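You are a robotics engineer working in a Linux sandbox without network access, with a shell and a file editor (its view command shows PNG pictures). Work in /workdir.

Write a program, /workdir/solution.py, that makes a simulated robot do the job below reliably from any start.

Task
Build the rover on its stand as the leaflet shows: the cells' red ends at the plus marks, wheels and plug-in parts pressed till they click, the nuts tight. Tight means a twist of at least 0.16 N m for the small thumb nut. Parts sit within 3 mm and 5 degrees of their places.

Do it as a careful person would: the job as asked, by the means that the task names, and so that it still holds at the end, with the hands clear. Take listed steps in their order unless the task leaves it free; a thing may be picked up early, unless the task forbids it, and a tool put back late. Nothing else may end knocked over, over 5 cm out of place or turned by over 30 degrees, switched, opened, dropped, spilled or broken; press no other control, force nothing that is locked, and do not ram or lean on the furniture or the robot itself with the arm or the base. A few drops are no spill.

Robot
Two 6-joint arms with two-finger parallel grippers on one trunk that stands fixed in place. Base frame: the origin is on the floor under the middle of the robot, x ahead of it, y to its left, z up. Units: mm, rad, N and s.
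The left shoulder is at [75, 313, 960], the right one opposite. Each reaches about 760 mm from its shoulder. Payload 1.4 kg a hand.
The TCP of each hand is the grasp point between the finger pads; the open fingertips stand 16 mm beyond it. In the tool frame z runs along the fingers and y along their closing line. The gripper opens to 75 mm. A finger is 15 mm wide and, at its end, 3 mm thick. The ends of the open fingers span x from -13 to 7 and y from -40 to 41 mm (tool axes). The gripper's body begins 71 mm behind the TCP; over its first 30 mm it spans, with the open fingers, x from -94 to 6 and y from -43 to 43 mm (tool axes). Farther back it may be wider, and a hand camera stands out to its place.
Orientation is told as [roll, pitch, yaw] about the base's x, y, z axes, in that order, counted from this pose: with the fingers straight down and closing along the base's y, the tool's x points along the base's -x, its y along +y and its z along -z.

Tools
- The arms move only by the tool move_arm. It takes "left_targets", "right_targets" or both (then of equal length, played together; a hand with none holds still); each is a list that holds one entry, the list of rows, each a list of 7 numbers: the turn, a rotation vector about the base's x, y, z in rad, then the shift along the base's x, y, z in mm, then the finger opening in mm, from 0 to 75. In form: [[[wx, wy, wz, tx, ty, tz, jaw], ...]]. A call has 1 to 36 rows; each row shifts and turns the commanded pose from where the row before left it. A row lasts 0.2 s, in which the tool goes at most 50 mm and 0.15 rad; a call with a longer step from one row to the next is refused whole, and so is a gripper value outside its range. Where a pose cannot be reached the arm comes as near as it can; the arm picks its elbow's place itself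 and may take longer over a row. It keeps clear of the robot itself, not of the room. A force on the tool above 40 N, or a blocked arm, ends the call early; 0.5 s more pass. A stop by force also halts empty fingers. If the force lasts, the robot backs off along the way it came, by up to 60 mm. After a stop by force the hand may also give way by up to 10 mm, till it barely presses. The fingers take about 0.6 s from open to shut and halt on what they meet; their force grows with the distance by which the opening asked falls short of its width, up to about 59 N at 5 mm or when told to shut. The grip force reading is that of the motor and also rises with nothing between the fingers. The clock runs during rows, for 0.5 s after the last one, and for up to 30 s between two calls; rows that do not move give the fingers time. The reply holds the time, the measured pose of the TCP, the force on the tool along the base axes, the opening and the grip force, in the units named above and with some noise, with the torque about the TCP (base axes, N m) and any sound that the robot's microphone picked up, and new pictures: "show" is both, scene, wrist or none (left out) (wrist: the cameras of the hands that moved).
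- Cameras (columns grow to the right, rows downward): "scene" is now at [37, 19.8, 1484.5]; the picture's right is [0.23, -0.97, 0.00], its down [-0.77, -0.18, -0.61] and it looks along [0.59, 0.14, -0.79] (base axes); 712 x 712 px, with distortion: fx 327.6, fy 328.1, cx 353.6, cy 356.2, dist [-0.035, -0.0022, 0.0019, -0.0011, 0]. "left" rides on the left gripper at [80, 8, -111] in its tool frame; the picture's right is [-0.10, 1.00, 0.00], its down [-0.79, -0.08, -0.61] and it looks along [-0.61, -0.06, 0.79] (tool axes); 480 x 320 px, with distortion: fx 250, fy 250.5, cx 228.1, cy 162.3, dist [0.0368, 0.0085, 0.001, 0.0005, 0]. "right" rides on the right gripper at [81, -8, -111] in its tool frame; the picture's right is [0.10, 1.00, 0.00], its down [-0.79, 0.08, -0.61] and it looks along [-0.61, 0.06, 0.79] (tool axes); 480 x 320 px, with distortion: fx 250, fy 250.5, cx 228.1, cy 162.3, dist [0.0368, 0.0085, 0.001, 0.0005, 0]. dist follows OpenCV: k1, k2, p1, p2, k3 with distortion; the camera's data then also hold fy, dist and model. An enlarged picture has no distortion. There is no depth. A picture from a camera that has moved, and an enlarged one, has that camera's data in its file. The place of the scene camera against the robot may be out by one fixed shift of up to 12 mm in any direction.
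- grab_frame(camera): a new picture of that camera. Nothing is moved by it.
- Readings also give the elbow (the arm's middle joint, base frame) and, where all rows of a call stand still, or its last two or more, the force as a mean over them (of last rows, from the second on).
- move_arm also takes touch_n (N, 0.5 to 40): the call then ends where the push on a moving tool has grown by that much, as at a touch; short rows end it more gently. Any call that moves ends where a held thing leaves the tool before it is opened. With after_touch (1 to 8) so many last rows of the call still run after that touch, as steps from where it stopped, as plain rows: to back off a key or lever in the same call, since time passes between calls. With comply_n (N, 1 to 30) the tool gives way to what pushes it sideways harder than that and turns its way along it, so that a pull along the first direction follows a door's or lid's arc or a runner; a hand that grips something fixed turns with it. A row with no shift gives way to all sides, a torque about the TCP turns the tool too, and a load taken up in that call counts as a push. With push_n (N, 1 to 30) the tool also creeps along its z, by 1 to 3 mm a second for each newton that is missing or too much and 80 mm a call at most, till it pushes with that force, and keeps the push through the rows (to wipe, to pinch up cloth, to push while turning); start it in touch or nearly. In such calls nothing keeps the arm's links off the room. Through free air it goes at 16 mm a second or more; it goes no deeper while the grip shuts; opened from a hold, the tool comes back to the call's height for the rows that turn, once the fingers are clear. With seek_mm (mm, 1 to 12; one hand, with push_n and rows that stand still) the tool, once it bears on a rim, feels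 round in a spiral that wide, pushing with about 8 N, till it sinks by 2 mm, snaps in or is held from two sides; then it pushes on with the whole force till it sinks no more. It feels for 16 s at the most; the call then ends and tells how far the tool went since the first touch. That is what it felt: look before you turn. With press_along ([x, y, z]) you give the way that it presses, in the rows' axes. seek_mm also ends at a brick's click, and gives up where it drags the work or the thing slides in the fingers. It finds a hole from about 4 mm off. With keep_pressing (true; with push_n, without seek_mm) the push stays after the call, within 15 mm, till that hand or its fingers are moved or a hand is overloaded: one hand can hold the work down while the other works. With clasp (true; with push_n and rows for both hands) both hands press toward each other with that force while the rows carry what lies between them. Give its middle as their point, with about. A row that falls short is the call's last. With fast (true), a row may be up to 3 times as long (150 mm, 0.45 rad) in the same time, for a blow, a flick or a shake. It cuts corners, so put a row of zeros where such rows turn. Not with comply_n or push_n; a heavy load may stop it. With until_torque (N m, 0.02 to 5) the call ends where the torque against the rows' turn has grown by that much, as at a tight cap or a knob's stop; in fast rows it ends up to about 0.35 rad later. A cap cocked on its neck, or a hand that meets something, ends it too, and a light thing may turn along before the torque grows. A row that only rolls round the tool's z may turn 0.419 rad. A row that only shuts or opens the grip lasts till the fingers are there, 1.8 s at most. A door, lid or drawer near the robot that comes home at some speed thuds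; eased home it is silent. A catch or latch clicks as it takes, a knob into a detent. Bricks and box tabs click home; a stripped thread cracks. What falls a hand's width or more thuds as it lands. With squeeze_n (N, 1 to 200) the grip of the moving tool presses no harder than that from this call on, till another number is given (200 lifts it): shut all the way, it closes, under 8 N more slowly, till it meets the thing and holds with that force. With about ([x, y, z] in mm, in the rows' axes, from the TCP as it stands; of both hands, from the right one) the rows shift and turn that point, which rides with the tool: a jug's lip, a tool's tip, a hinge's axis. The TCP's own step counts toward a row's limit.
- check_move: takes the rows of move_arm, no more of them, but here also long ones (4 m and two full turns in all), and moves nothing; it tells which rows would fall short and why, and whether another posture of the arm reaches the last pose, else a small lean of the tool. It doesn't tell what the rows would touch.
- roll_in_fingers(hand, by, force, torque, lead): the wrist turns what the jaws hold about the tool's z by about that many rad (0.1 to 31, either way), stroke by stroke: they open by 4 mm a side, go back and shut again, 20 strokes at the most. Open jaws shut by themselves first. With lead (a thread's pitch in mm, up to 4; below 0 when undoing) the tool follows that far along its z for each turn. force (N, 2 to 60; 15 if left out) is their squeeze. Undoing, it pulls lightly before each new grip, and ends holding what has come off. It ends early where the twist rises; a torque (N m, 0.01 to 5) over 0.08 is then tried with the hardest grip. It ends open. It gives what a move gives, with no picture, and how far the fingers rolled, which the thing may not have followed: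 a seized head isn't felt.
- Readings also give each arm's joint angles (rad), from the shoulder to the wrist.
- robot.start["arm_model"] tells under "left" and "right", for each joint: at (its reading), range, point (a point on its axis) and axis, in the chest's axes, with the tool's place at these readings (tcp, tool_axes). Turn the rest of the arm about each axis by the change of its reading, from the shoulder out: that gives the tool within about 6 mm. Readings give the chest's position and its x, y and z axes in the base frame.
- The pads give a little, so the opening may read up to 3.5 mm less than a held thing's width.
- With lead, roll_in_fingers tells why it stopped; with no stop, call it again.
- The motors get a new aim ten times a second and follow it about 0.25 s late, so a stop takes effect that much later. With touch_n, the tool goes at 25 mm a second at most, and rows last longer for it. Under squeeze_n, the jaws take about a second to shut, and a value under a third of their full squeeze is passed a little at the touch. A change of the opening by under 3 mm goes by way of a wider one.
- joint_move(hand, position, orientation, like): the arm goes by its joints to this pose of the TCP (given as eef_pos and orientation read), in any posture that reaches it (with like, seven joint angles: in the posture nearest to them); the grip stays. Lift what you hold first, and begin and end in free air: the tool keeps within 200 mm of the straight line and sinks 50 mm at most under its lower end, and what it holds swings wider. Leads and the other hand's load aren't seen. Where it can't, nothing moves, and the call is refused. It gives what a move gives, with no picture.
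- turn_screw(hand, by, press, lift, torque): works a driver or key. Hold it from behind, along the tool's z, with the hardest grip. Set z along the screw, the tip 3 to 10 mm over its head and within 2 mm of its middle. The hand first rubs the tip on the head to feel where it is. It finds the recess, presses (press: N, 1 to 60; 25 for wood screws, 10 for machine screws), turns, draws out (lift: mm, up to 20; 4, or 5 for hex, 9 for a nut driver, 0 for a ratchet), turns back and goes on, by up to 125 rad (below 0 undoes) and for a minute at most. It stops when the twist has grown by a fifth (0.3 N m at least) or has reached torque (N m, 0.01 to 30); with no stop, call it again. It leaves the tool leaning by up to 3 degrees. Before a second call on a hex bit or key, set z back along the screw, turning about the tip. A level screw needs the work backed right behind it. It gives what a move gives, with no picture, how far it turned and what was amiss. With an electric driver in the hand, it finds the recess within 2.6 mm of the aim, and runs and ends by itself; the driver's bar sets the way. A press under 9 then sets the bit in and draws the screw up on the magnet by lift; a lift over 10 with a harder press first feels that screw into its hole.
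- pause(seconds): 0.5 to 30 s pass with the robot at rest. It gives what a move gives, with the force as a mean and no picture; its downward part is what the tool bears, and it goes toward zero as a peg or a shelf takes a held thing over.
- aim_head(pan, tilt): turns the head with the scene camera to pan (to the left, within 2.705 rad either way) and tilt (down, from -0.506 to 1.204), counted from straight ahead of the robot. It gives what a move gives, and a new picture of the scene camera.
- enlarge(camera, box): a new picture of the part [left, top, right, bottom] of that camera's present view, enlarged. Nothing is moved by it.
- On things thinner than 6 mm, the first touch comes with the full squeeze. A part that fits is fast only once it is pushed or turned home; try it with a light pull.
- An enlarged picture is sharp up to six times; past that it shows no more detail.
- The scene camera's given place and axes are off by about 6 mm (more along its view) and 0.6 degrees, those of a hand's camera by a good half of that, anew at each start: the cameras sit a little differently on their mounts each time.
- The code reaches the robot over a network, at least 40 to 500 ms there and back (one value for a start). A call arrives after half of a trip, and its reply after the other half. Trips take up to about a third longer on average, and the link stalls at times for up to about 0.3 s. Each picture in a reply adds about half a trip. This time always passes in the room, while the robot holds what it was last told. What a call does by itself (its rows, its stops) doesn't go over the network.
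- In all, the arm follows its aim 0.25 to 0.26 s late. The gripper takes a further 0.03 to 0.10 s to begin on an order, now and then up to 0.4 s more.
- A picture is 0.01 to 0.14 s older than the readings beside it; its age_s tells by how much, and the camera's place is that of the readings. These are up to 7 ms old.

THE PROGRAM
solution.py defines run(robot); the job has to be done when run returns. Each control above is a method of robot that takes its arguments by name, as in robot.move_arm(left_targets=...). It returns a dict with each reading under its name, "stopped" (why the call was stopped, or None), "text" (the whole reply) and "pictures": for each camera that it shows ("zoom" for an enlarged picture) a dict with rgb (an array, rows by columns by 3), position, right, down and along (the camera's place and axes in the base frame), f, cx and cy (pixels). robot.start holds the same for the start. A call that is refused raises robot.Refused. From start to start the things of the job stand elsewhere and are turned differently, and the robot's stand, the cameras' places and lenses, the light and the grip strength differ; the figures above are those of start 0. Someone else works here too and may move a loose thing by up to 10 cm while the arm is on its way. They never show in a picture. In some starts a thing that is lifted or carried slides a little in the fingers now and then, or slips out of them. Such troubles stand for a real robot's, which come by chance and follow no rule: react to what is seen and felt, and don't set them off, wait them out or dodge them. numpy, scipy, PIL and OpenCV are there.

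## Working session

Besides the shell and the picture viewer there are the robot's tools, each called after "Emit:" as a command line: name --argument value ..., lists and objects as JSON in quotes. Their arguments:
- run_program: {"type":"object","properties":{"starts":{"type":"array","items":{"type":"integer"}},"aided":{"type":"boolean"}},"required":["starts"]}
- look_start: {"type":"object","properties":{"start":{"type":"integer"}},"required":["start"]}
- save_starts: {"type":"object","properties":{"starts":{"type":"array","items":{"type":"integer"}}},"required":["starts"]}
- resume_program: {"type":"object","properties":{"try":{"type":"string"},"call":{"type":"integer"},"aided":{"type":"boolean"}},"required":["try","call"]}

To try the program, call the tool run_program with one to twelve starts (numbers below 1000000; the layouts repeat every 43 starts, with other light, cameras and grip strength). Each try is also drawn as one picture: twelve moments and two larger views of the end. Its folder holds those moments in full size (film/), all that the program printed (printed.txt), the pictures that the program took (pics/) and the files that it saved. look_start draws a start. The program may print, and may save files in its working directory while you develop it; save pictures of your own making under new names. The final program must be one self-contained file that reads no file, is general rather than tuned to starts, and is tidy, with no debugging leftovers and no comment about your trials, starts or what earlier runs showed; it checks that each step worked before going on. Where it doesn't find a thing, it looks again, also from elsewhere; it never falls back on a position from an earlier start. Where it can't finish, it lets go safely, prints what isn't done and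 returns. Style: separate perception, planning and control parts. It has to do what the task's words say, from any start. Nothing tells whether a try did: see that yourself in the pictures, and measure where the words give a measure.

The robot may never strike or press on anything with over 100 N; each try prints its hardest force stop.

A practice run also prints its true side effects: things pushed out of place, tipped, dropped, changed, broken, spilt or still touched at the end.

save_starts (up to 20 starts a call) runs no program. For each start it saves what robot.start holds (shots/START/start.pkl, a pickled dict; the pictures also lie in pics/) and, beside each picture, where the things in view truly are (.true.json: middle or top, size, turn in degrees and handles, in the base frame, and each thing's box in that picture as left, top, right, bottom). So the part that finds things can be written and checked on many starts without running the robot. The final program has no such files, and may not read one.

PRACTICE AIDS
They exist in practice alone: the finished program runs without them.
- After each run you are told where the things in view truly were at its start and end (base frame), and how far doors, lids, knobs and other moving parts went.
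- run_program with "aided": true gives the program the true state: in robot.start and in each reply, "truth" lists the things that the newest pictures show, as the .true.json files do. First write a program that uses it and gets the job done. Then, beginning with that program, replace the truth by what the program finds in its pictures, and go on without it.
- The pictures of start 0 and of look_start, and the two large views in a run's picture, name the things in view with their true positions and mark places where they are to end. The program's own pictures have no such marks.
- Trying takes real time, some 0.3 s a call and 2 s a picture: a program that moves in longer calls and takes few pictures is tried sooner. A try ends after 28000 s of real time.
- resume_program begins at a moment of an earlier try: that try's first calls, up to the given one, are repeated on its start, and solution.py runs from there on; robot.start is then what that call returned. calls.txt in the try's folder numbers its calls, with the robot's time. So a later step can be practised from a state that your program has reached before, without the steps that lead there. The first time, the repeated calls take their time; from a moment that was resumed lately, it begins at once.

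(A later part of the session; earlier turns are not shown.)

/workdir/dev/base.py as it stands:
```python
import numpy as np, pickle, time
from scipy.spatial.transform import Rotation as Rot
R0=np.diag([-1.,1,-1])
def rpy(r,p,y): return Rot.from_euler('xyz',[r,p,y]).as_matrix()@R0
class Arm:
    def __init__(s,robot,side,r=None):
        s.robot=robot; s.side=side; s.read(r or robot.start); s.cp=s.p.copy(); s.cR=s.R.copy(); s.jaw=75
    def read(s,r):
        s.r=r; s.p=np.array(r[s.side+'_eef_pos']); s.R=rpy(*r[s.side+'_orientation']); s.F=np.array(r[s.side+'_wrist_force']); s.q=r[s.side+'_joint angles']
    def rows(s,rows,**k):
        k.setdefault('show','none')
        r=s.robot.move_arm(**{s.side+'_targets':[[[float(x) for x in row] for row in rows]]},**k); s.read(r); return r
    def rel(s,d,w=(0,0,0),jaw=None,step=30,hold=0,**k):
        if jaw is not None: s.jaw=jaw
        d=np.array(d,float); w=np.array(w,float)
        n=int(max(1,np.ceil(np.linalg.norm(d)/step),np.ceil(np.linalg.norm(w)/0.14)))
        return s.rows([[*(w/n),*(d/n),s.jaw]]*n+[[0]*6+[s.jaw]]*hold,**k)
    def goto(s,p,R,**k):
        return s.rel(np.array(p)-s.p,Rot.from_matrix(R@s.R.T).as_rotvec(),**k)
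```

```bash
cd /workdir; cut -c1-190 runs/003_start6/printed.txt | head -125 | sed 's/\[ */[/g; s/  */ /g'
```

```text
/workdir/runs/003_start6 2
start 0.0 [278.1 -440. 985.1] [-0.024, 0.002, -0.005] [0.6 -0.9 0.4] [-0.02, 0.03, 0.0] [-0.48, 0.086, 0.0, 1.717, 1.328, 1.593, -0.473] None 0.0
goto 4.1 [422.4 -27.4 910.9] [-0.009, 0.007, 0.004] [0.5 -0.4 1.5] [-0.03, -0.04, 0.06] [0.592, 1.023, 0.0, 0.574, 1.553, 1.574, 0.588] None 3.5
t: 4.1
left_eef_pos: [243.4, 485.5, 984.1]
left_orientation: [0.017, -0.001, 0.002]
left_wrist_force: [-0.5, 0.5, 0.2]
left_moment: [0.0, -0.02, 0.02]
left_gripper_width: 74.9
left_grasp_force: 0.0
left_joint angles: [-0.677, 0.07, 0.0, 1.737, 1.323, 1.583, -0.677]
left_elbow: [89.7, 325.4, 1222.8]
right_eef_pos: [422.4, -27.4, 910.9]
right_orientation: [-0.009, 0.007, 0.004]
right_wrist_force: [0.5, -0.4, 1.5]
right_moment: [-0.03, -0.04, 0.06]
right_gripper_width: 75.1
right_grasp_force: 0.1
right_joint angles: [0.592, 1.023, 0.0, 0.574, 1.553, 1.574, 0.588]
right_elbow: [263.6, -163.5, 1098.5]
right hand out of reach, approached as far as the arm can: row 16 (row 16: joint 4 at its end (1 is at the shoulder); short by 21.0 mm and 0.0 rad)
right joints allow a turn about the tool's z of: [1.396, 0.0]
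chest position: [-0.1, -0.1, 960.1]
chest axes: [[1.0, 0.0, 0.0], [0.0, 1.0, 0.0], [0.0, 0.0, 1.0]]
head pan, tilt: [0.079, 1.148]
zero 5.1 [421.6 -28.6 908.8] [-0.012, 0.012, 0.003] [3. 1.6 1. ] [-0.02, 0.05, 0.03] [0.592, 1.023, 0.0, 0.585, 1.552, 1.574, 0.586] None 4.4
zero 6.2 [421.5 -28.6 908.8] [-0.012, 0.014, 0.004] [4.2 3.1 1.6] [-0.01, 0.04, 0.0] [0.592, 1.023, 0.0, 0.585, 1.552, 1.574, 0.586] None 6.3
zero 7.2 [421.5 -28.6 908.8] [-0.012, 0.014, 0.004] [3.8 2.1 1.4] [-0.03, 0.03, 0.02] [0.592, 1.023, 0.0, 0.585, 1.552, 1.574, 0.586] None 7.4
goto 8.3 [424.3 -23.1 911.7] [0.002, -0.012, 0.0] [-6.1 -3.9 -0.6] [0.06, -0.04, -0.02] [0.597, 1.014, 0.0, 0.586, 1.531, 1.576, 0.599] None 8.6
step [1.5 0. 0. ] 9.3 [424.7 -22.7 912. ] [0.005, -0.012, -0.002] [-0.6 -1.1 0.6] [0.03, -0.01, 0.06] [0.597, 1.016, 0.0, 0.583, 1.531, 1.574, 0.599] None 9.8
step [1.5 0. 0. ] 10.3 [426.2 -21.8 912.2] [0.005, -0.014, -0.001] [0.2 -1.6 1.4] [-0.01, 0.0, 0.05] [0.597, 1.03, 0.0, 0.553, 1.543, 1.574, 0.599] None 10.7
step [1.5 0. 0. ] 11.7 [426.3 -22.5 909.7] [0.003, -0.011, -0.004] [4.7 3.6 0.9] [-0.04, 0.07, -0.04] [0.595, 1.033, 0.0, 0.559, 1.541, 1.574, 0.599] None 12.9
step [1.5 0. 0. ] 12.7 [427.1 -22.4 909.6] [0.003, -0.011, -0.004] [-0.2 -1.2 0.3] [0.0, 0.03, -0.02] [0.595, 1.04, 0.0, 0.545, 1.548, 1.574, 0.599] None 13.9
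step [1.5 0. 0. ] 13.7 [427.2 -22.4 909.6] [0.003, -0.011, -0.004] [1.1 0.4 0.5] [0.0, 0.0, 0.02] [0.595, 1.04, 0.0, 0.545, 1.546, 1.574, 0.599] None 14.8
step [1.5 0. 0. ] 14.7 [428.5 -22. 910.2] [0.005, -0.014, -0.003] [1.2 0.8 0.1] [0.0, 0.04, -0.06] [0.593, 1.051, 0.0, 0.522, 1.557, 1.574, 0.599] None 15.9
step [1.5 0. 0. ] 15.8 [429.6 -21.6 908.6] [0.014, -0.022, -0.005] [3.4 2.3 1.4] [-0.01, 0.01, 0.03] [0.593, 1.021, 0.0, 0.585, 1.51, 1.573, 0.597] None 16.9
step [1.5 0. 0. ] 16.9 [431.7 -21.7 909.5] [0.012, -0.024, -0.006] [0.1 -0.1 -0.6] [0.02, 0.04, 0.0] [0.592, 1.047, 0.0, 0.529, 1.539, 1.574, 0.597] None 18.9
step [1.5 0. 0. ] 17.9 [431.9 -22.1 909.3] [0.01, -0.022, -0.006] [-4.8 -1.8 -0.9] [0.01, -0.05, -0.05] [0.59, 1.051, 0.0, 0.522, 1.545, 1.574, 0.595] None 19.9
step [1.5 0. 0. ] 18.9 [432. -21.8 909.7] [0.012, -0.024, -0.006] [0.8 1.3 0.2] [0.02, 0.0, -0.02] [0.59, 1.051, 0.0, 0.522, 1.543, 1.574, 0.597] None 20.9
step [-1.5 0. 0. ] 19.9 [428.4 -23.3 905.8] [0.005, -0.014, -0.005] [2.5 1.4 -0.3] [-0.02, -0.01, 0.03] [0.592, 1.026, 0.0, 0.585, 1.515, 1.574, 0.597] None 21.8
step [-1.5 0. 0. ] 20.9 [428.9 -22.2 906.8] [0.008, -0.019, -0.005] [-4.4 -1.9 -1.8] [0.02, 0.0, 0.01] [0.592, 1.021, 0.0, 0.59, 1.508, 1.574, 0.597] None 22.7
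step [-1.5 0. 0. ] 21.9 [427.9 -23.5 906.1] [0.007, -0.018, -0.005] [-0.7 -0.2 -0.7] [0.04, -0.02, 0.04] [0.592, 1.012, 0.0, 0.609, 1.501, 1.574, 0.597] None 23.7
step [-1.5 0. 0. ] 22.9 [426.3 -23. 905.8] [0.007, -0.016, -0.003] [2.7 2.3 0.6] [0.0, 0.04, 0.02] [0.595, 1.005, 0.0, 0.625, 1.494, 1.574, 0.597] None 25.6
step [-1.5 0. 0. ] 24.0 [424.1 -24.6 904.8] [0.003, -0.012, -0.003] [3.4 1.8 0.7] [-0.06, 0.02, 0.0] [0.595, 0.988, 0.0, 0.663, 1.478, 1.574, 0.597] None 26.5
step [-1.5 0. 0. ] 25.0 [423.7 -24.5 904.5] [0.003, -0.011, -0.003] [1.3 1.1 0. ] [0.0, -0.02, 0.01] [0.595, 0.988, 0.0, 0.665, 1.478, 1.574, 0.599] None 27.4
step [-1.5 0. 0. ] 26.0 [422.1 -24.6 904.1] [0.003, -0.011, -0.002] [1.4 1.3 0.3] [-0.01, -0.02, 0.02] [0.597, 0.972, 0.0, 0.696, 1.463, 1.574, 0.599] None 28.3
step [-1.5 0. 0. ] 27.1 [420.3 -24.8 904.5] [0.003, -0.012, -0.002] [3.9 2.1 1.8] [0.0, 0.06, 0.02] [0.599, 0.958, 0.0, 0.719, 1.452, 1.574, 0.6] None 29.4
step [-1.5 0. 0. ] 28.1 [418.7 -24.6 904.5] [0.003, -0.011, -0.002] [0.6 1.3 -0.8] [-0.03, 0.01, 0.0] [0.6, 0.951, 0.0, 0.735, 1.445, 1.574, 0.602] None 30.3
step [-1.5 0. 0. ] 29.1 [417.5 -24.6 904.3] [0.003, -0.011, -0.002] [1.6 0.3 -0.1] [0.03, 0.01, 0.0] [0.602, 0.942, 0.0, 0.75, 1.438, 1.574, 0.604] None 32.0
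step [0. 1.5 0. ] 30.1 [416.9 -23.4 904.3] [0.003, -0.011, -0.002] [-0.2 0.2 -0.7] [0.0, 0.01, 0.01] [0.604, 0.944, 0.0, 0.747, 1.44, 1.574, 0.607] None 33.0
step [0. 1.5 0. ] 31.1 [418.3 -22. 906.9] [0.009, -0.017, -0.002] [0.2 -1. -1.3] [0.02, -0.01, 0.05] [0.606, 0.946, 0.0, 0.73, 1.445, 1.574, 0.607] None 33.9
step [0. 1.5 0. ] 32.1 [418.1 -20.5 908.4] [0.01, -0.019, -0.005] [-5.9 -4.5 -1.1] [0.03, -0.03, -0.04] [0.607, 0.951, 0.0, 0.717, 1.452, 1.574, 0.613] None 34.9
step [0. 1.5 0. ] 33.3 [418.3 -17.7 909.9] [0.014, -0.026, -0.003] [4.9 3.1 1.5] [-0.04, 0.02, 0.03] [0.613, 0.953, 0.0, 0.707, 1.454, 1.574, 0.614] None 35.9
step [0. 1.5 0. ] 34.3 [417.8 -16.8 909.1] [0.012, -0.023, -0.003] [-4.4 -3.6 -1.3] [0.03, -0.06, 0.03] [0.614, 0.958, 0.0, 0.7, 1.457, 1.574, 0.618] None 37.9
step [0. 1.5 0. ] 35.3 [418.2 -16. 909.2] [0.014, -0.024, -0.002] [-1.4 -0.7 -0.1] [0.02, -0.03, 0.07] [0.616, 0.96, 0.0, 0.695, 1.457, 1.574, 0.618] None 38.8
step [0. 1.5 0. ] 36.3 [418.2 -13.9 909.3] [0.014, -0.024, -0.002] [-0.8 -1.1 -0.6] [0.01, 0.0, -0.03] [0.62, 0.97, 0.0, 0.675, 1.466, 1.574, 0.621] None 39.7
step [0. 1.5 0. ] 37.3 [417.6 -12.3 909.1] [0.014, -0.024, -0.002] [-3.4 -3.7 -1.8] [0.02, -0.03, 0.04] [0.621, 0.977, 0.0, 0.661, 1.475, 1.574, 0.623] None 40.8
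step [0. 1.5 0. ] 38.4 [418.1 -11.3 908.9] [0.014, -0.024, -0.002] [-0.8 -0.6 -1. ] [0.02, -0.02, 0.02] [0.623, 0.984, 0.0, 0.653, 1.477, 1.574, 0.625] None 41.8
step [0. 1.5 0. ] 39.4 [418. -8.8 909.8] [0.014, -0.024, -0.002] [-1.2 -0.3 -0.9] [0.02, 0.0, 0.01] [0.628, 0.998, 0.0, 0.621, 1.494, 1.574, 0.628] None 42.8
step [0. -1.5 0. ] 40.4 [417.4 -10.2 908.6] [0.012, -0.023, -0.002] [0.8 -0.1 0.2] [-0.01, -0.02, 0.0] [0.627, 0.993, 0.0, 0.635, 1.489, 1.574, 0.628] None 44.7
step [0. -1.5 0. ] 41.4 [416.2 -11.5 906.1] [0.009, -0.016, -0.002] [-0.9 -0.3 -1.1] [-0.02, -0.01, -0.02] [0.625, 0.986, 0.0, 0.661, 1.477, 1.574, 0.628] None 45.6
step [0. -1.5 0. ] 42.4 [416.4 -12.4 906. ] [0.009, -0.016, -0.004] [4.3 3.2 1.2] [-0.01, 0.07, -0.06] [0.623, 0.981, 0.0, 0.67, 1.473, 1.574, 0.627] None 46.6
step [0. -1.5 0. ] 43.4 [415.5 -13.9 904.4] [0.005, -0.012, -0.004] [1.6 1.2 0. ] [-0.03, 0.02, 0.0] [0.623, 0.977, 0.0, 0.682, 1.468, 1.574, 0.627] None 47.5
step [0. -1.5 0. ] 44.5 [414.8 -15. 905.2] [0.005, -0.012, -0.005] [0.9 0.8 0.1] [-0.02, 0.0, -0.02] [0.621, 0.967, 0.0, 0.7, 1.461, 1.574, 0.625] None 48.5
step [0. -1.5 0. ] 45.5 [415.6 -16.3 905.3] [0.005, -0.014, -0.005] [2.3 1.3 0.7] [-0.02, -0.02, 0.0] [0.618, 0.963, 0.0, 0.705, 1.457, 1.574, 0.623] None 49.5
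step [0. -1.5 0. ] 46.5 [415. -17.9 904.5] [0.005, -0.012, -0.005] [2.3 2.1 0.2] [-0.02, 0.01, -0.1] [0.616, 0.953, 0.0, 0.728, 1.447, 1.574, 0.621] None 51.4
step [0. -1.5 0. ] 47.5 [415.4 -19.5 905.1] [0.005, -0.014, -0.005] [4.4 3.3 1. ] [-0.06, 0.07, -0.02] [0.613, 0.944, 0.0, 0.742, 1.442, 1.574, 0.618] None 52.7
step [0. -1.5 0. ] 48.6 [415.3 -21.8 904.5] [0.005, -0.014, -0.005] [3.4 3.5 0.3] [-0.02, 0.05, -0.01] [0.609, 0.935, 0.0, 0.759, 1.431, 1.574, 0.616] None 53.7
step [0. -1.5 0. ] 49.6 [416.3 -23. 905.1] [0.005, -0.014, -0.007] [1.8 1.7 1.1] [-0.03, 0.01, -0.02] [0.606, 0.935, 0.0, 0.759, 1.431, 1.574, 0.613] None 54.8
step [0. 0. 1.5] 50.6 [416.2 -23. 905.1] [0.005, -0.014, -0.007] [1. 1. -0.5] [0.0, 0.0, -0.04] [0.606, 0.935, 0.0, 0.759, 1.433, 1.574, 0.613] None 56.0
step [0. 0. 1.5] 51.6 [416. -23.2 906. ] [0.005, -0.013, -0.007] [0.3 0.1 0. ] [-0.01, 0.01, -0.03] [0.606, 0.937, 0.0, 0.75, 1.44, 1.574, 0.613] None 58.2
step [0. 0. 1.5] 52.6 [416.7 -22.6 908.3] [0.007, -0.016, -0.007] [0.6 -0.7 -0.1] [0.02, -0.04, -0.03] [0.606, 0.939, 0.0, 0.738, 1.447, 1.574, 0.613] None 60.1
step [0. 0. 1.5] 53.6 [416.3 -23. 909.7] [0.007, -0.014, -0.007] [-0.2 -0.1 -0.4] [-0.01, 0.02, -0.05] [0.606, 0.941, 0.0, 0.731, 1.454, 1.574, 0.613] None 61.2
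step [0. 0. 1.5] 54.7 [415.7 -22.2 911.8] [0.005, -0.014, -0.005] [-5.3 -3.5 -2. ] [0.02, -0.09, 0.0] [0.607, 0.941, 0.0, 0.721, 1.464, 1.574, 0.613] None 62.3
step [0. 0. 1.5] 55.8 [415.7 -22.3 913.6] [0.007, -0.014, -0.005] [-5.3 -2.6 -1.9] [0.05, -0.05, 0.05] [0.609, 0.944, 0.0, 0.709, 1.473, 1.574, 0.613] None 63.4
step [0. 0. 1.5] 56.9 [416.4 -22.6 914.9] [0.007, -0.015, -0.007] [-1.8 -1.5 -0.8] [0.02, 0.0, 0.0] [0.607, 0.944, 0.0, 0.702, 1.478, 1.574, 0.613] None 64.3
step [0. 0. 1.5] 57.9 [416.5 -22.2 917.2] [0.008, -0.017, -0.005] [-0.1 -0.9 -0.3] [0.0, 0.0, -0.02] [0.607, 0.948, 0.0, 0.689, 1.487, 1.574, 0.613] None 66.4
step [0. 0. 1.5] 58.9 [416.1 -22.4 918.3] [0.007, -0.016, -0.005] [-3.9 -1.3 -2. ] [0.04, -0.03, 0.0] [0.607, 0.949, 0.0, 0.679, 1.496, 1.574, 0.613] None 67.6
step [0. 0. 1.5] 59.9 [416.5 -23. 919.9] [0.007, -0.016, -0.007] [-0.7 0.1 -1.4] [0.02, 0.0, -0.04] [0.606, 0.951, 0.0, 0.668, 1.504, 1.574, 0.613] None 68.7
step [0. 0. -1.5] 60.9 [416.3 -22.7 919.9] [0.009, -0.018, -0.005] [0.6 0.6 -0.1] [-0.01, -0.03, -0.01] [0.607, 0.949, 0.0, 0.672, 1.501, 1.574, 0.613] None 69.9
step [0. 0. -1.5] 62.0 [416. -23.2 918.1] [0.007, -0.016, -0.005] [1.9 1.8 1.6] [-0.02, 0.03, 0.0] [0.606, 0.944, 0.0, 0.689, 1.491, 1.574, 0.613] None 71.1
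step [0. 0. -1.5] 63.0 [416.5 -22.6 917.3] [0.009, -0.018, -0.005] [1.3 1.6 1.2] [-0.01, -0.01, 0.0] [0.606, 0.944, 0.0, 0.693, 1.485, 1.574, 0.611] None 72.4
step [0. 0. -1.5] 64.0 [415.3 -23.2 914.6] [0.007, -0.014, -0.006] [1.7 0.2 -0.3] [-0.04, 0.0, -0.01] [0.607, 0.939, 0.0, 0.712, 1.473, 1.574, 0.611] None 74.3
step [0. 0. -1.5] 65.0 [416.1 -23.6 913.5] [0.007, -0.016, -0.006] [2.4 2.3 1.6] [-0.02, 0.03, 0.01] [0.606, 0.939, 0.0, 0.721, 1.466, 1.574, 0.611] None 75.3
step [0. 0. -1.5] 66.0 [415.7 -23.5 912.2] [0.007, -0.014, -0.006] [0.4 1. -0.2] [0.0, 0.06, -0.01] [0.606, 0.937, 0.0, 0.728, 1.461, 1.574, 0.611] None 76.4
step [0. 0. -1.5] 67.1 [415.5 -23.6 910.4] [0.005, -0.014, -0.005] [1.8 1.4 -0.1] [-0.01, 0.04, -0.02] [0.606, 0.934, 0.0, 0.74, 1.452, 1.574, 0.611] None 77.5
step [0. 0. -1.5] 68.2 [416.1 -23.6 908.5] [0.005, -0.014, -0.005] [-5.6 -2.7 -2.2] [0.04, -0.04, -0.03] [0.604, 0.935, 0.0, 0.745, 1.447, 1.574, 0.611] None 78.7
step [0. 0. -1.5] 69.2 [416.4 -23. 908.3] [0.009, -0.017, -0.005] [0.8 0.8 0.7] [-0.04, 0.0, 0.0] [0.606, 0.932, 0.0, 0.75, 1.44, 1.574, 0.611] None 80.6
step [0. 0. -1.5] 70.2 [415.6 -23. 906. ] [0.007, -0.016, -0.005] [2.4 1.9 0. ] [-0.05, 0.03, -0.01] [0.606, 0.93, 0.0, 0.764, 1.431, 1.574, 0.611] None 81.5
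rot [0.015 0. 0. ] 71.2 [415.1 -22.9 904.3] [0.016, -0.016, -0.005] [-2.7 -1.6 -1. ] [-0.03, 0.01, 0.01] [0.606, 0.918, 0.0, 0.794, 1.408, 1.567, 0.611] None 82.4
rot [0.015 0. 0. ] 72.2 [416.5 -23.7 904.8] [0.033, -0.017, -0.008] [1.9 1.4 0.5] [-0.05, 0.0, 0.0] [0.597, 0.902, 0.0, 0.822, 1.386, 1.553, 0.606] None 83.4
rot [0.015 0. 0. ] 73.3 [416.4 -23.7 905.1] [0.047, -0.021, -0.005] [4. 2.8 1.1] [-0.04, 0.03, -0.01] [0.593, 0.885, 0.0, 0.852, 1.361, 1.543, 0.6] None 84.4
rot [0.015 0. 0. ] 74.3 [416.3 -24.2 905.1] [0.063, -0.013, -0.007] [1.4 0.5 0.2] [-0.03, 0.01, -0.03] [0.588, 0.878, 0.0, 0.864, 1.353, 1.525, 0.595] None 85.4
rot [0.015 0. 0. ] 75.3 [416.6 -23.3 905.2] [0.08, -0.014, -0.005] [1.8 1.3 0.5] [-0.03, 0.0, 0.02] [0.585, 0.866, 0.0, 0.887, 1.332, 1.511, 0.592] None 87.4
rot [0.015 0. 0. ] 76.3 [416.3 -23.8 905.1] [0.087, -0.016, -0.008] [1.2 0.7 0.1] [-0.01, -0.01, -0.01] [0.581, 0.855, 0.0, 0.908, 1.318, 1.506, 0.592] None 88.4
rot [-0.015 0. 0. ] 77.4 [416.3 -23.2 906.2] [0.085, -0.019, -0.005] [-1.2 -0.7 -1. ] [0.03, -0.03, 0.0] [0.585, 0.857, 0.0, 0.899, 1.323, 1.51, 0.59] None 89.3
rot [-0.015 0. 0. ] 78.4 [417.6 -23.2 909.4] [0.075, -0.024, -0.005] [-2. -2. -1.8] [0.06, 0.0, 0.02] [0.586, 0.866, 0.0, 0.871, 1.342, 1.522, 0.592] None 90.3
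rot [-0.015 0. 0. ] 79.4 [417.5 -23.6 909.4] [0.063, -0.021, -0.002] [-5.1 -4.9 -1.9] [0.07, -0.03, 0.03] [0.588, 0.88, 0.0, 0.846, 1.365, 1.531, 0.592] None 91.3
rot [-0.015 0. 0. ] 80.4 [417.3 -22.8 909.7] [0.056, -0.026, 0.0] [-1.5 0. 0.4] [0.02, 0.0, 0.02] [0.593, 0.881, 0.0, 0.84, 1.367, 1.539, 0.593] None 92.2
rot [-0.015 0. 0. ] 81.5 [417.5 -24.4 908.5] [0.035, -0.021, -0.005] [-6.3 -4. -2.4] [-0.02, -0.05, -0.05] [0.595, 0.902, 0.0, 0.805, 1.398, 1.553, 0.6] None 94.2
rot [-0.015 0. 0. ] 82.6 [418.1 -23.2 910.1] [0.026, -0.028, -0.002] [3.6 2.2 2.1] [-0.05, 0.03, 0.03] [0.6, 0.911, 0.0, 0.782, 1.41, 1.566, 0.602] None 95.1
rot [0. 0.015 0. ] 83.7 [417.3 -23.1 909.3] [0.012, -0.013, 0.0] [-5.5 -3.2 -0.7] [0.08, 0.02, 0.04] [0.602, 0.944, 0.0, 0.726, 1.456, 1.567, 0.602] None 96.2
rot [0. 0.015 0. ] 84.7 [417.1 -24. 908.6] [0.014, 0.004, -0.004] [-5.7 -3.6 -1.5] [-0.01, -0.06, 0.04] [0.597, 0.958, 0.0, 0.707, 1.471, 1.557, 0.602] None 97.1
rot [0. 0.015 0. ] 85.7 [418.2 -22.2 909.8] [0.014, 0.011, -0.002] [-0.1 0.9 0.9] [-0.02, -0.01, 0.0] [0.599, 0.991, 0.0, 0.641, 1.511, 1.553, 0.6] None 98.1
rot [0. 0.015 0. ] 86.8 [415.9 -22.9 908.8] [0.01, 0.028, -0.002] [-1.1 -0.7 -0.1] [0.01, -0.03, -0.03] [0.597, 1.005, 0.0, 0.621, 1.532, 1.546, 0.6] None 100.2
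rot [0. 0.015 0. ] 88.0 [415.7 -23.8 908.8] [0.016, 0.033, -0.003] [5.4 4. 1.4] [-0.05, 0.02, -0.07] [0.593, 1.0, 0.0, 0.634, 1.527, 1.539, 0.597] None 101.2
rot [0. 0.015 0. ] 89.0 [413.9 -24.4 907.1] [0.019, 0.047, -0.005] [0.9 0.6 0.2] [-0.01, -0.01, -0.01] [0.592, 0.998, 0.0, 0.646, 1.525, 1.529, 0.595] None 102.3
rot [0. -0.015 0. ] 90.0 [413.9 -23.6 906.4] [0.016, 0.04, -0.002] [5. 3.7 0.9] [0.03, 0.11, 0.03] [0.595, 0.995, 0.0, 0.654, 1.518, 1.536, 0.597] None 103.3
rot [0. -0.015 0. ] 91.2 [414.4 -24.1 904.2] [0.016, 0.032, -0.002] [5.4 3.5 0.8] [-0.02, 0.09, -0.02] [0.595, 0.979, 0.0, 0.689, 1.491, 1.541, 0.597] None 104.6
rot [0. -0.015 0. ] 92.3 [415.4 -25.7 904.3] [0.016, 0.023, -0.005] [-4.7 -2.5 -1.1] [0.07, -0.05, -0.04] [0.593, 0.963, 0.0, 0.717, 1.471, 1.546, 0.597] None 106.6
rot [0. -0.015 0. ] 93.3 [415. -24.5 903.8] [0.019, 0.005, 0.0] [1.2 0.9 0.5] [0.02, 0.03, 0.0] [0.599, 0.935, 0.0, 0.766, 1.433, 1.553, 0.599] None 107.5
rot [0. -0.015 0. ] 94.4 [415.5 -24.9 904.1] [0.014, -0.005, 0.0] [5.1 3.8 1.3] [0.02, 0.0, -0.01] [0.6, 0.927, 0.0, 0.778, 1.422, 1.562, 0.6] None 108.4
rot [0. -0.015 0. ] 95.4 [414.8 -24.4 904.7] [0.014, -0.025, -0.002] [5.5 4.3 1.9] [-0.01, 0.05, -0.02] [0.606, 0.901, 0.0, 0.826, 1.388, 1.574, 0.607] None 109.6
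rot [0. 0. 0.015] 96.5 [415.3 -24.6 904.8] [0.014, -0.03, 0.007] [6. 3.1 1.4] [-0.01, 0.08, -0.04] [0.606, 0.897, 0.0, 0.831, 1.382, 1.576, 0.597] None 110.6
rot [0. 0. 0.015] 97.5 [415.8 -24.6 905.2] [0.016, -0.028, 0.018] [1. -0.6 -0.2] [0.0, 0.0, 0.0] [0.606, 0.899, 0.0, 0.824, 1.386, 1.573, 0.588] None 112.4
rot [0. 0. 0.015] 98.5 [415.4 -25.2 904.9] [0.015, -0.029, 0.028] [1.3 0.1 0.3] [0.01, -0.02, -0.03] [0.606, 0.897, 0.0, 0.827, 1.384, 1.573, 0.576] None 113.6
rot [0. 0. 0.015] 99.5 [415.6 -24.9 905.7] [0.018, -0.031, 0.046] [2. 1.4 0.1] [0.02, 0.04, -0.01] [0.607, 0.897, 0.0, 0.822, 1.386, 1.573, 0.562] None 114.6
rot [0. 0. 0.015] 100.6 [415.8 -24. 906.9] [0.017, -0.035, 0.061] [1.1 0.7 0. ] [-0.01, 0.01, -0.01] [0.609, 0.901, 0.0, 0.813, 1.389, 1.574, 0.55] None 115.8
rot [0. 0. 0.015] 101.6 [416.3 -24.3 908.4] [0.019, -0.035, 0.082] [-0.5 -1.7 -0.5] [0.03, -0.01, 0.02] [0.609, 0.904, 0.0, 0.799, 1.398, 1.573, 0.527] None 116.7
rot [0. 0. -0.015] 102.6 [416.2 -23.8 908.4] [0.014, -0.038, 0.071] [-1.2 0. -0.1] [0.0, 0.02, 0.02] [0.613, 0.904, 0.0, 0.801, 1.398, 1.578, 0.539] None 117.6
rot [0. 0. -0.015] 103.7 [414.9 -24.1 906.1] [0.016, -0.035, 0.057] [2.7 1.8 1.8] [-0.02, 0.03, 0.03] [0.611, 0.897, 0.0, 0.822, 1.386, 1.576, 0.553] None 119.9
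rot [0. 0. -0.015] 104.7 [415.6 -23.8 907.2] [0.014, -0.033, 0.044] [-2.2 -1.1 -1.2] [0.02, -0.02, 0.01] [0.611, 0.902, 0.0, 0.808, 1.395, 1.578, 0.565] None 120.9
rot [0. 0. -0.015] 105.7 [415.8 -23.7 907.4] [0.016, -0.035, 0.032] [0.5 0.6 -0.5] [0.01, -0.05, 0.03] [0.609, 0.901, 0.0, 0.812, 1.393, 1.578, 0.578] None 122.1
rot [0. 0. -0.015] 106.7 [415.8 -23.5 907.1] [0.016, -0.033, 0.019] [1.5 0.6 0. ] [0.0, -0.01, 0.04] [0.609, 0.899, 0.0, 0.813, 1.393, 1.578, 0.59] None 124.4
rot [0. 0. -0.015] 107.8 [415.6 -24. 906.4] [0.014, -0.031, 0.002] [4.8 3.9 1.7] [-0.01, 0.06, 0.0] [0.607, 0.897, 0.0, 0.82, 1.391, 1.578, 0.606] None 125.5
```

```bash
cd /workdir; cat > tmp/kin0.py <<'EOF'
import pickle, numpy as np
from scipy.spatial.transform import Rotation as Rot
np.set_printoptions(precision=2,suppress=True)
for s in (0,1,6):
  d=pickle.load(open(f'shots/{s}/start.pkl','rb'))
  for side in ('left','right'):
    m=d['arm_model'][side]
    idx=[0,1,3,4,5,6]
    P=np.array(m['point'])[idx];A=np.array(m['axis'])[idx];q=np.array(m['at'])[idx]
    tcp=np.array(m['tcp']);T=np.array(m['tool_axes'])
    # undo to q=0
    for j in range(6):
        R=Rot.from_rotvec(-A[j]/np.linalg.norm(A[j])*q[j]).as_matrix()
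        P[j+1:]=(P[j+1:]-P[j])@R.T+P[j];A[j+1:]=A[j+1:]@R.T;tcp=R@(tcp-P[j])+P[j];T=T@R.T
    print(s,side,P.round(1).tolist(),A.round(2).tolist(),tcp,T.round(2).tolist())
EOF
python3 tmp/kin0.py
```

```text
0 left [[60.0, 300.0, -40.9], [80.0, 300.0, 0.0], [80.0, 300.0, 264.0], [20.0, 299.9, 508.9], [-19.5, 300.0, 583.0], [20.0, 264.7, 583.0]] [[0.0, 0.0, -1.0], [0.0, 1.0, 0.0], [0.0, 1.0, 0.0], [0.0, 1.0, -0.0], [-1.0, 0.0, 0.0], [0.0, 1.0, 0.0]] [ 63.9  133.64 583.  ] [[1.0, -0.0, -0.0], [0.0, -0.0, 1.0], [-0.0, -1.0, -0.0]]
0 right [[60.0, -300.0, -40.9], [79.9, -300.0, 0.0], [80.0, -300.0, 264.0], [20.0, -299.9, 509.1], [-19.4, -300.0, 583.1], [20.1, -264.7, 583.0]] [[0.0, 0.0, 1.0], [-0.0, 1.0, 0.0], [-0.0, 1.0, 0.0], [-0.0, 1.0, -0.0], [1.0, 0.0, 0.0], [-0.0, 1.0, 0.0]] [  63.99 -133.69  583.06] [[1.0, 0.0, 0.0], [0.0, 0.0, -1.0], [-0.0, 1.0, 0.0]]
1 left [[60.0, 300.0, -40.9], [80.0, 300.0, 0.0], [80.0, 300.0, 264.0], [19.9, 300.0, 509.0], [-19.6, 300.0, 582.9], [19.9, 264.7, 583.0]] [[0.0, 0.0, -1.0], [0.0, 1.0, 0.0], [0.0, 1.0, 0.0], [0.0, 1.0, -0.0], [-1.0, 0.0, 0.0], [0.0, 1.0, -0.0]] [ 63.84 133.66 582.95] [[1.0, -0.0, -0.0], [0.0, 0.0, 1.0], [-0.0, -1.0, 0.0]]
1 right [[60.0, -300.0, -40.9], [80.0, -300.0, 0.0], [80.0, -299.9, 264.0], [20.0, -300.0, 509.0], [-19.5, -300.0, 583.1], [20.0, -264.7, 583.2]] [[0.0, 0.0, 1.0], [0.0, 1.0, 0.0], [0.0, 1.0, 0.0], [0.0, 1.0, 0.0], [1.0, 0.0, 0.0], [-0.0, 1.0, 0.0]] [  64.01 -133.74  583.13] [[1.0, 0.0, 0.0], [0.0, 0.0, -1.0], [-0.0, 1.0, 0.0]]
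6 left [[60.0, 300.0, -40.9], [80.0, 299.9, 0.0], [80.0, 299.9, 264.0], [20.1, 300.0, 509.0], [-19.5, 300.0, 583.0], [20.0, 264.6, 583.0]] [[0.0, 0.0, -1.0], [-0.0, 1.0, 0.0], [-0.0, 1.0, -0.0], [-0.0, 1.0, -0.0], [-1.0, -0.0, 0.0], [0.0, 1.0, 0.0]] [ 64.01 133.63 582.93] [[1.0, 0.0, -0.0], [0.0, -0.0, 1.0], [-0.0, -1.0, -0.0]]
6 right [[60.0, -300.0, -40.9], [80.0, -300.0, 0.0], [80.0, -300.0, 264.0], [20.0, -300.0, 508.9], [-19.5, -300.0, 582.9], [19.9, -264.7, 583.0]] [[0.0, 0.0, 1.0], [-0.0, 1.0, 0.0], [-0.0, 1.0, 0.0], [-0.0, 1.0, -0.0], [1.0, 0.0, -0.0], [-0.0, 1.0, 0.0]] [  63.85 -133.72  582.99] [[1.0, 0.0, 0.0], [0.0, 0.0, -1.0], [-0.0, 1.0, 0.0]]
```

```bash
cd /workdir; cat > dev/kin.py <<'EOF'
import numpy as np
from scipy.spatial.transform import Rotation as Rot
LIM=np.array([[-2.583,3.019],[-1.536,2.059],[0.035,3.054],[-1.536,1.536],[0.035,3.107],[-2.059,2.059]])
def Rx(a): c,s=np.cos(a),np.sin(a); return np.array([[1,0,0],[0,c,-s],[0,s,c]])
def Ry(a): c,s=np.cos(a),np.sin(a); return np.array([[c,0,s],[0,1,0],[-s,0,c]])
def Rz(a): c,s=np.cos(a),np.sin(a); return np.array([[c,-s,0],[s,c,0],[0,0,1]])
def fk(side,q):
    s=1 if side=='right' else -1
    p=np.array([60.,-300*s,960]); R=Rz(s*q[0]); p=p+R@[20,0,0]
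    R=R@Ry(q[1]); p=p+R@[0,0,264]
    R=R@Ry(q[2]); p=p+R@[-60,0,245]
    R=R@Ry(q[3]); p=p+R@[0,0,74]
    R=R@Rx(s*q[4])@Ry(q[5])@Rx(-s*np.pi/2)
    return p+R@[44,0,166.3],R
def ik(side,p,R):
    s=1 if side=='right' else -1
    w=p-R@[44,0,166.3]-[60,-300*s,960]
    a=np.arctan2(w[1],w[0]); M=Rz(-a)@R@Rx(s*np.pi/2)
    # M = Ry(phi) Rx(s q5) Ry(q6)
    q5=np.arccos(np.clip(M[1,1],-1,1))
    phi=np.arctan2(s*M[0,1],s*M[2,1])%(2*np.pi); q6=np.arctan2(s*M[1,0],-s*M[1,2])
    r=np.hypot(w[0],w[1])-20-74*np.sin(phi); z=w[2]-74*np.cos(phi)
    L2=np.hypot(60,245); d=np.hypot(r,z)
    c=(d*d-264**2-L2**2)/(2*264*L2)
    if abs(c)>1: return None
    e=np.arccos(c); q3=e+np.arctan2(60,245)
    q2=np.arctan2(r,z)-np.arctan2(L2*np.sin(e),264+L2*np.cos(e))
    return np.array([s*a,q2,q3,phi-q2-q3,q5,q6])
def margin(side,p,R):
    q=ik(side,np.array(p,float),R)
    if q is None: return -1
    return min((q-LIM[:,0]).min(),(LIM[:,1]-q).min(),(q[2]-0.245)/2)
EOF
python3 - <<'EOF'
import sys,pickle; sys.path.insert(0,'dev')
from kin import *; from base import rpy
np.set_printoptions(precision=3,suppress=True)
for s in (0,1):
  d=pickle.load(open(f'shots/{s}/start.pkl','rb'))
  for side in ('left','right'):
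    q=np.delete(d[side+'_joint angles'],2); p,R=fk(side,q)
    R2=rpy(*d[side+'_orientation'])
    print(p-d[side+'_eef_pos'],Rot.from_matrix(R@R2.T).as_rotvec(),ik(side,p,R)-q)
import cv2
for s in range(20):
    d=pickle.load(open(f'shots/{s}/start.pkl','rb')); p=d['pictures']['scene']; im=p['rgb'].astype(float)
    m=((im[...,0]>2.6*im[...,1])&(im[...,0]>2.2*im[...,2])&(im[...,0]>50)&(im[...,1]<1.5*im[...,2])).astype(np.uint8)
    m=cv2.morphologyEx(m,cv2.MORPH_CLOSE,np.ones((5,5)))
    n,l,st,c=cv2.connectedComponentsWithStats(m); i=1+st[1:,4].argmax(); x,y,w,h,_=st[i]
    u,v=x+w/2,y+h/2; ray=p['along']+(u-p['cx'])/p['f']*p['right']+(v-p['cy'])/p['f']*p['down']
    print(s,(p['position']+ray*(775-p['position'][2])/ray[2]).round(),end='; ')
EOF
```

```text
[ 0.072 -0.112  0.239] [ 0. -0.  0.] [ 0. -0. -0.  0.  0.  0.]
[-0.209 -0.019  0.431] [0.001 0.    0.   ] [ 0.  0.  0. -0.  0. -0.]
[-0.13  -0.455  0.097] [-0.002 -0.    -0.   ] [ 0. -0.  0. -0.  0.  0.]
[-0.01  -0.462 -0.196] [-0.     0.    -0.002] [-0.  0.  0. -0.  0.  0.]
0 [570.  65. 775.]; 1 [347.  30. 775.]; 2 [473. -67. 775.]; 3 [402. -12. 775.]; 4 [425. -48. 775.]; 5 [406. -80. 775.]; 6 [497.  23. 775.]; 7 [507. -19. 775.]; 8 [ 503. -112.  775.]; 9 [520. -28. 775.]; 10 [512. -16. 775.]; 11 [410.  76. 775.]; 12 [518.  20. 775.]; 13 [506. -69. 775.]; 14 [413. -71. 775.]; 15 [ 460. -108.  775.]; 16 [414.  37. 775.]; 17 [ 408. -124.  775.]; 18 [497. -23. 775.]; 19 [523. -34. 775.]; 
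```

```bash
cd /workdir; cat > solution.py <<'EOF'
import sys,os,time; sys.path.insert(0,'/workdir/dev')
from base import *
from kin import *
import cv2
def proj(p,X):
    d=np.array(X,float)-p['position']; z=d@p['along']; return np.array([p['cx']+p['f']*(d@p['right'])/z,p['cy']+p['f']*(d@p['down'])/z]),z
def run(robot):
    t0=time.time(); print('T0',t0)
    L=Arm(robot,'left'); R=Arm(robot,'right'); log=[]
    park={'left':[230,480,1020],'right':[230,-480,1020]}
    for A in (L,R): A.goto(park[A.side],rpy(0,0,0),step=45)
    r=robot.aim_head(pan=0,tilt=1.0); p=r['pictures']['scene']; im=p['rgb'].astype(float)
    m=((im[...,0]>2.6*im[...,1])&(im[...,0]>2.2*im[...,2])&(im[...,0]>50)&(im[...,1]<1.5*im[...,2])).astype(np.uint8)
    m=cv2.morphologyEx(m,cv2.MORPH_CLOSE,np.ones((5,5)))
    n,l,st,c=cv2.connectedComponentsWithStats(m); i=1+st[1:,4].argmax(); x,y,w,h,_=st[i]
    u,v=x+w/2,y+h/2; ray=p['along']+(u-p['cx'])/p['f']*p['right']+(v-p['cy'])/p['f']*p['down']
    C=p['position']+ray*(775-p['position'][2])/ray[2]
    log.append(('scene',p,r.get('truth'),None))
    def zoom(cam,p,X,half,tag,A=None):
        (u,v),z=proj(p,X); h=half*p['f']/z; hw=h*(1 if cam=='scene' else 1.5)
        H,W=p['rgb'].shape[:2]
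        u=np.clip(u,hw,W-hw); v=np.clip(v,h,H-h)
        r=robot.enlarge(camera=cam,box=[int(u-hw),int(v-h),int(u+hw),int(v+h)])
        log.append((tag,r['pictures']['zoom'],None,None if A is None else (A.side,A.q,A.p,A.R)))
    zoom('scene',p,C,130,'chassis'); zoom('scene',p,C+[0,230,-20],190,'lboard'); zoom('scene',p,C+[0,-220,-20],180,'rboard')
    for A,sg in ((L,1),(R,-1)):
        for tgt,yaw,tilt,dist in [(C,0,0,110),(C,0,.5,110),(C,-sg*1.2,.2,110),(C,-sg*1.6,.6,110),(C,-sg*.6,.3,110),(C+[0,sg*200,-20],0,0,150),(C+[0,sg*200,-20],sg*1.2,0,150),(C+[0,sg*200,-20],-sg*1.2,0,150)]:
            for extra in np.arange(0,.8,.05):
                rad=np.arctan2(tgt[1]-sg*300,tgt[0]-60)
                Rt=Rz(rad)@Ry(-extra)@Rz(-rad)@Rz(yaw)@Ry(-tilt)@R0
                P=tgt-Rt@[-25,0,dist]
                if margin(A.side,P,Rt)>0.06: break
            else: print('skip'); continue
            A.goto(P,Rt,step=45); A.rel([0,0,0])
            r=robot.grab_frame(camera=A.side); q=r['pictures'][A.side]
            log.append(('wide',q,r.get('truth'),(A.side,A.q,A.p,A.R)))
            zoom(A.side,q,tgt,90 if tgt is C else 130,'hand',A)
        A.rel([0,0,40]); A.goto(park[A.side],rpy(0,0,0),step=45)
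    pickle.dump(log,open('log.pkl','wb')); print('T1',time.time(),time.time()-t0)
EOF
```

```text
(no output)
```

Emit:
run_program --starts '[1,3,14,16]' --aided true

```text
start 1: the program ran to its end; ended at 68 s after 74 calls; force stops 0; side effects: none; picture: runs/004_start1/film.png
truly, at the start (base frame, mm): gear motor middle [378.0, 194.0, 762.0], turned -92.0 degrees; gear motor middle [222.0, -132.0, 762.0], turned -89.0 degrees; spacer middle [504.0, 308.0, 764.0], turned 8.0 degrees; spacer middle [335.0, 310.0, 764.0], turned -83.0 degrees; spacer middle [383.0, 269.0, 764.0], turned 7.0 degrees; rover deck middle [404.0, -236.0, 769.0], turned -90.0 degrees; rover cell middle [247.0, 302.0, 759.0], turned -91.0 degrees; rover cell middle [302.0, 301.0, 759.0], turned -91.0 degrees; ball caster middle [209.0, 134.0, 763.0], turned -45.0 degrees; drive wheel middle [384.0, 309.0, 778.0], turned 179.0 degrees; drive wheel middle [238.0, -258.0, 778.0], turned 180.0 degrees; small thumb nut middle [292.0, -103.0, 756.0], turned -90.0 degrees; small thumb nut middle [292.0, -163.0, 756.0], turned -90.0 degrees; small thumb nut middle [292.0, -223.0, 756.0], turned -90.0 degrees; control module middle [349.0, -113.0, 760.0], turned -90.0 degrees; distance sensor middle [407.0, -113.0, 767.0], turned -90.0 degrees
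truly, at the end (base frame, mm): gear motor middle [378.0, 194.0, 762.0], turned -92.0 degrees; gear motor middle [222.0, -132.0, 762.0], turned -89.0 degrees; spacer middle [504.0, 308.0, 764.0], turned 8.0 degrees; spacer middle [335.0, 310.0, 764.0], turned -83.0 degrees; spacer middle [383.0, 269.0, 764.0], turned 7.0 degrees; rover deck middle [404.0, -236.0, 769.0], turned -90.0 degrees; rover cell middle [247.0, 302.0, 759.0], turned -91.0 degrees; rover cell middle [302.0, 301.0, 759.0], turned -91.0 degrees; ball caster middle [209.0, 134.0, 763.0], turned -45.0 degrees; drive wheel middle [384.0, 309.0, 778.0], turned 179.0 degrees; drive wheel middle [238.0, -258.0, 778.0], turned 180.0 degrees; small thumb nut middle [292.0, -103.0, 756.0], turned -90.0 degrees; small thumb nut middle [292.0, -163.0, 756.0], turned -90.0 degrees; small thumb nut middle [292.0, -223.0, 756.0], turned -90.0 degrees; control module middle [349.0, -113.0, 760.0], turned -90.0 degrees; distance sensor middle [407.0, -113.0, 767.0], turned -90.0 degrees
T0 1797895094.6127942
T1 1797895180.068386 85.4555926322937

start 3: the program ran to its end; ended at 85 s after 74 calls; force stops 0; side effects: none; picture: runs/004_start3/film.png
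truly, at the start (base frame, mm): gear motor middle [415.0, 165.0, 762.0], turned -91.0 degrees; gear motor middle [254.0, -188.0, 762.0], turned -88.0 degrees; spacer middle [555.0, 282.0, 754.0], turned -91.0 degrees; spacer middle [472.0, 277.0, 764.0], turned -118.0 degrees; spacer middle [500.0, 150.0, 764.0], turned -90.0 degrees; rover deck middle [438.0, -289.0, 769.0], turned -89.0 degrees; rover cell middle [281.0, 270.0, 759.0], turned -90.0 degrees; rover cell middle [336.0, 270.0, 759.0], turned -90.0 degrees; ball caster middle [232.0, 122.0, 753.0], turned 17.0 degrees; line sensor middle [345.0, 145.0, 760.0], turned -90.0 degrees; drive wheel middle [419.0, 280.0, 778.0], turned -180.0 degrees; drive wheel middle [272.0, -313.0, 778.0], turned -179.0 degrees; small thumb nut middle [324.0, -157.0, 756.0], turned -89.0 degrees; small thumb nut middle [325.0, -217.0, 756.0], turned -89.0 degrees; small thumb nut middle [326.0, -277.0, 756.0], turned -89.0 degrees; control module middle [381.0, -167.0, 760.0], turned -89.0 degrees
truly, at the end (base frame, mm): gear motor middle [415.0, 165.0, 762.0], turned -91.0 degrees; gear motor middle [254.0, -188.0, 762.0], turned -88.0 degrees; spacer middle [555.0, 282.0, 754.0], turned -91.0 degrees; spacer middle [472.0, 277.0, 764.0], turned -118.0 degrees; spacer middle [500.0, 150.0, 764.0], turned -90.0 degrees; rover deck middle [438.0, -289.0, 769.0], turned -89.0 degrees; rover cell middle [281.0, 270.0, 759.0], turned -90.0 degrees; rover cell middle [336.0, 270.0, 759.0], turned -90.0 degrees; ball caster middle [232.0, 122.0, 753.0], turned 17.0 degrees; line sensor middle [345.0, 145.0, 760.0], turned -90.0 degrees; drive wheel middle [419.0, 280.0, 778.0], turned -180.0 degrees; drive wheel middle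 [272.0, -313.0, 778.0], turned -179.0 degrees; small thumb nut middle [324.0, -157.0, 756.0], turned -89.0 degrees; small thumb nut middle [325.0, -217.0, 756.0], turned -89.0 degrees; small thumb nut middle [326.0, -277.0, 756.0], turned -89.0 degrees; control module middle [381.0, -167.0, 760.0], turned -89.0 degrees
T0 1797895094.5427184
T1 1797895188.5305681 93.98785090446472

start 14: the program ran to its end; ended at 67 s after 74 calls; force stops 0; side effects: none; picture: runs/004_start14/film.png
truly, at the start (base frame, mm): gear motor middle [415.0, 115.0, 762.0], turned -91.0 degrees; gear motor middle [304.0, -231.0, 762.0], turned -90.0 degrees; spacer middle [560.0, 206.0, 754.0], turned 42.0 degrees; spacer middle [484.0, 222.0, 764.0], turned -168.0 degrees; spacer middle [500.0, 100.0, 764.0], turned -90.0 degrees; rover deck middle [484.0, -338.0, 769.0], turned -91.0 degrees; rover cell middle [281.0, 220.0, 759.0], turned -90.0 degrees; rover cell middle [336.0, 220.0, 759.0], turned -90.0 degrees; ball caster middle [305.0, 144.0, 763.0], turned -113.0 degrees; line sensor middle [345.0, 95.0, 760.0], turned -90.0 degrees; drive wheel middle [419.0, 230.0, 778.0], turned -180.0 degrees; drive wheel middle [318.0, -356.0, 778.0], turned 179.0 degrees; small thumb nut middle [375.0, -203.0, 756.0], turned -91.0 degrees; small thumb nut middle [374.0, -263.0, 756.0], turned -91.0 degrees; small thumb nut middle [372.0, -323.0, 756.0], turned -91.0 degrees; control module middle [432.0, -214.0, 760.0], turned -91.0 degrees
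truly, at the end (base frame, mm): gear motor middle [415.0, 115.0, 762.0], turned -91.0 degrees; gear motor middle [304.0, -231.0, 762.0], turned -90.0 degrees; spacer middle [560.0, 206.0, 754.0], turned 42.0 degrees; spacer middle [484.0, 222.0, 764.0], turned -168.0 degrees; spacer middle [500.0, 100.0, 764.0], turned -90.0 degrees; rover deck middle [484.0, -338.0, 769.0], turned -91.0 degrees; rover cell middle [281.0, 220.0, 759.0], turned -90.0 degrees; rover cell middle [336.0, 220.0, 759.0], turned -90.0 degrees; ball caster middle [305.0, 144.0, 763.0], turned -113.0 degrees; line sensor middle [345.0, 95.0, 760.0], turned -90.0 degrees; drive wheel middle [419.0, 230.0, 778.0], turned -180.0 degrees; drive wheel middle [318.0, -356.0, 778.0], turned 179.0 degrees; small thumb nut middle [375.0, -203.0, 756.0], turned -91.0 degrees; small thumb nut middle [374.0, -263.0, 756.0], turned -91.0 degrees; small thumb nut middle [372.0, -323.0, 756.0], turned -91.0 degrees; control module middle [432.0, -214.0, 760.0], turned -91.0 degrees
T0 1797895094.456136
T1 1797895179.51865 85.0625147819519

start 16: the program ran to its end; ended at 66 s after 74 calls; force stops 0; side effects: none; picture: runs/004_start16/film.png
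truly, at the start (base frame, mm): gear motor middle [415.0, 214.0, 762.0], turned -91.0 degrees; gear motor middle [267.0, -123.0, 762.0], turned -93.0 degrees; spacer middle [466.0, 312.0, 764.0], turned -1.0 degrees; spacer middle [567.0, 332.0, 754.0], turned -80.0 degrees; spacer middle [500.0, 200.0, 764.0], turned -90.0 degrees; rover deck middle [441.0, -239.0, 769.0], turned -94.0 degrees; rover cell middle [281.0, 320.0, 759.0], turned -90.0 degrees; rover cell middle [336.0, 320.0, 759.0], turned -90.0 degrees; ball caster middle [219.0, 178.0, 753.0], turned 158.0 degrees; line sensor middle [345.0, 195.0, 760.0], turned -90.0 degrees; drive wheel middle [419.0, 330.0, 778.0], turned -180.0 degrees; drive wheel middle [274.0, -249.0, 778.0], turned 176.0 degrees; small thumb nut middle [338.0, -98.0, 756.0], turned -94.0 degrees; small thumb nut middle [334.0, -158.0, 756.0], turned -94.0 degrees; small thumb nut middle [330.0, -218.0, 756.0], turned -94.0 degrees; control module middle [395.0, -112.0, 760.0], turned -94.0 degrees
truly, at the end (base frame, mm): gear motor middle [415.0, 214.0, 762.0], turned -91.0 degrees; gear motor middle [267.0, -123.0, 762.0], turned -93.0 degrees; spacer middle [466.0, 312.0, 764.0], turned -1.0 degrees; spacer middle [567.0, 332.0, 754.0], turned -80.0 degrees; spacer middle [500.0, 200.0, 764.0], turned -90.0 degrees; rover deck middle [441.0, -239.0, 769.0], turned -94.0 degrees; rover cell middle [281.0, 320.0, 759.0], turned -90.0 degrees; rover cell middle [336.0, 320.0, 759.0], turned -90.0 degrees; ball caster middle [219.0, 178.0, 753.0], turned 158.0 degrees; line sensor middle [345.0, 195.0, 760.0], turned -90.0 degrees; drive wheel middle [419.0, 330.0, 778.0], turned -180.0 degrees; drive wheel middle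 [274.0, -249.0, 778.0], turned 176.0 degrees; small thumb nut middle [338.0, -98.0, 756.0], turned -94.0 degrees; small thumb nut middle [334.0, -158.0, 756.0], turned -94.0 degrees; small thumb nut middle [330.0, -218.0, 756.0], turned -94.0 degrees; control module middle [395.0, -112.0, 760.0], turned -94.0 degrees
T0 1797895094.4187207
T1 1797895179.733336 85.3146162033081
```

```bash
cd /workdir; cat > dev/mont.py <<'EOF'
import numpy as np, cv2
def mont(ims,cols,name,size=None,labels=None):
    if size: ims=[cv2.resize(m,size,interpolation=cv2.INTER_CUBIC if size[0]>m.shape[1] else cv2.INTER_AREA) for m in ims]
    h=max(m.shape[0] for m in ims); w=max(m.shape[1] for m in ims); rows=-(-len(ims)//cols)
    W=np.zeros((rows*h,cols*w,3),np.uint8)
    for i,m in enumerate(ims):
        m=np.ascontiguousarray(m).copy(); t=str(i if labels is None else labels[i])
        cv2.putText(m,t,(3,14),0,.5,(0,0,0),3); cv2.putText(m,t,(3,14),0,.5,(255,255,0),1)
        W[i//cols*h:i//cols*h+m.shape[0],i%cols*w:i%cols*w+m.shape[1]]=m
    cv2.imwrite(name,W[...,::-1])
EOF
python3 - <<'EOF'
import sys,pickle; sys.path.insert(0,'dev')
from mont import *
log=pickle.load(open('runs/004_start3/log.pkl','rb'))
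ii=[i for i,l in enumerate(log) if l[0]=='hand']
mont([log[i][1]['rgb'] for i in ii],4,'tmp/a.png',labels=ii)
EOF
```

```text
(no output)
```

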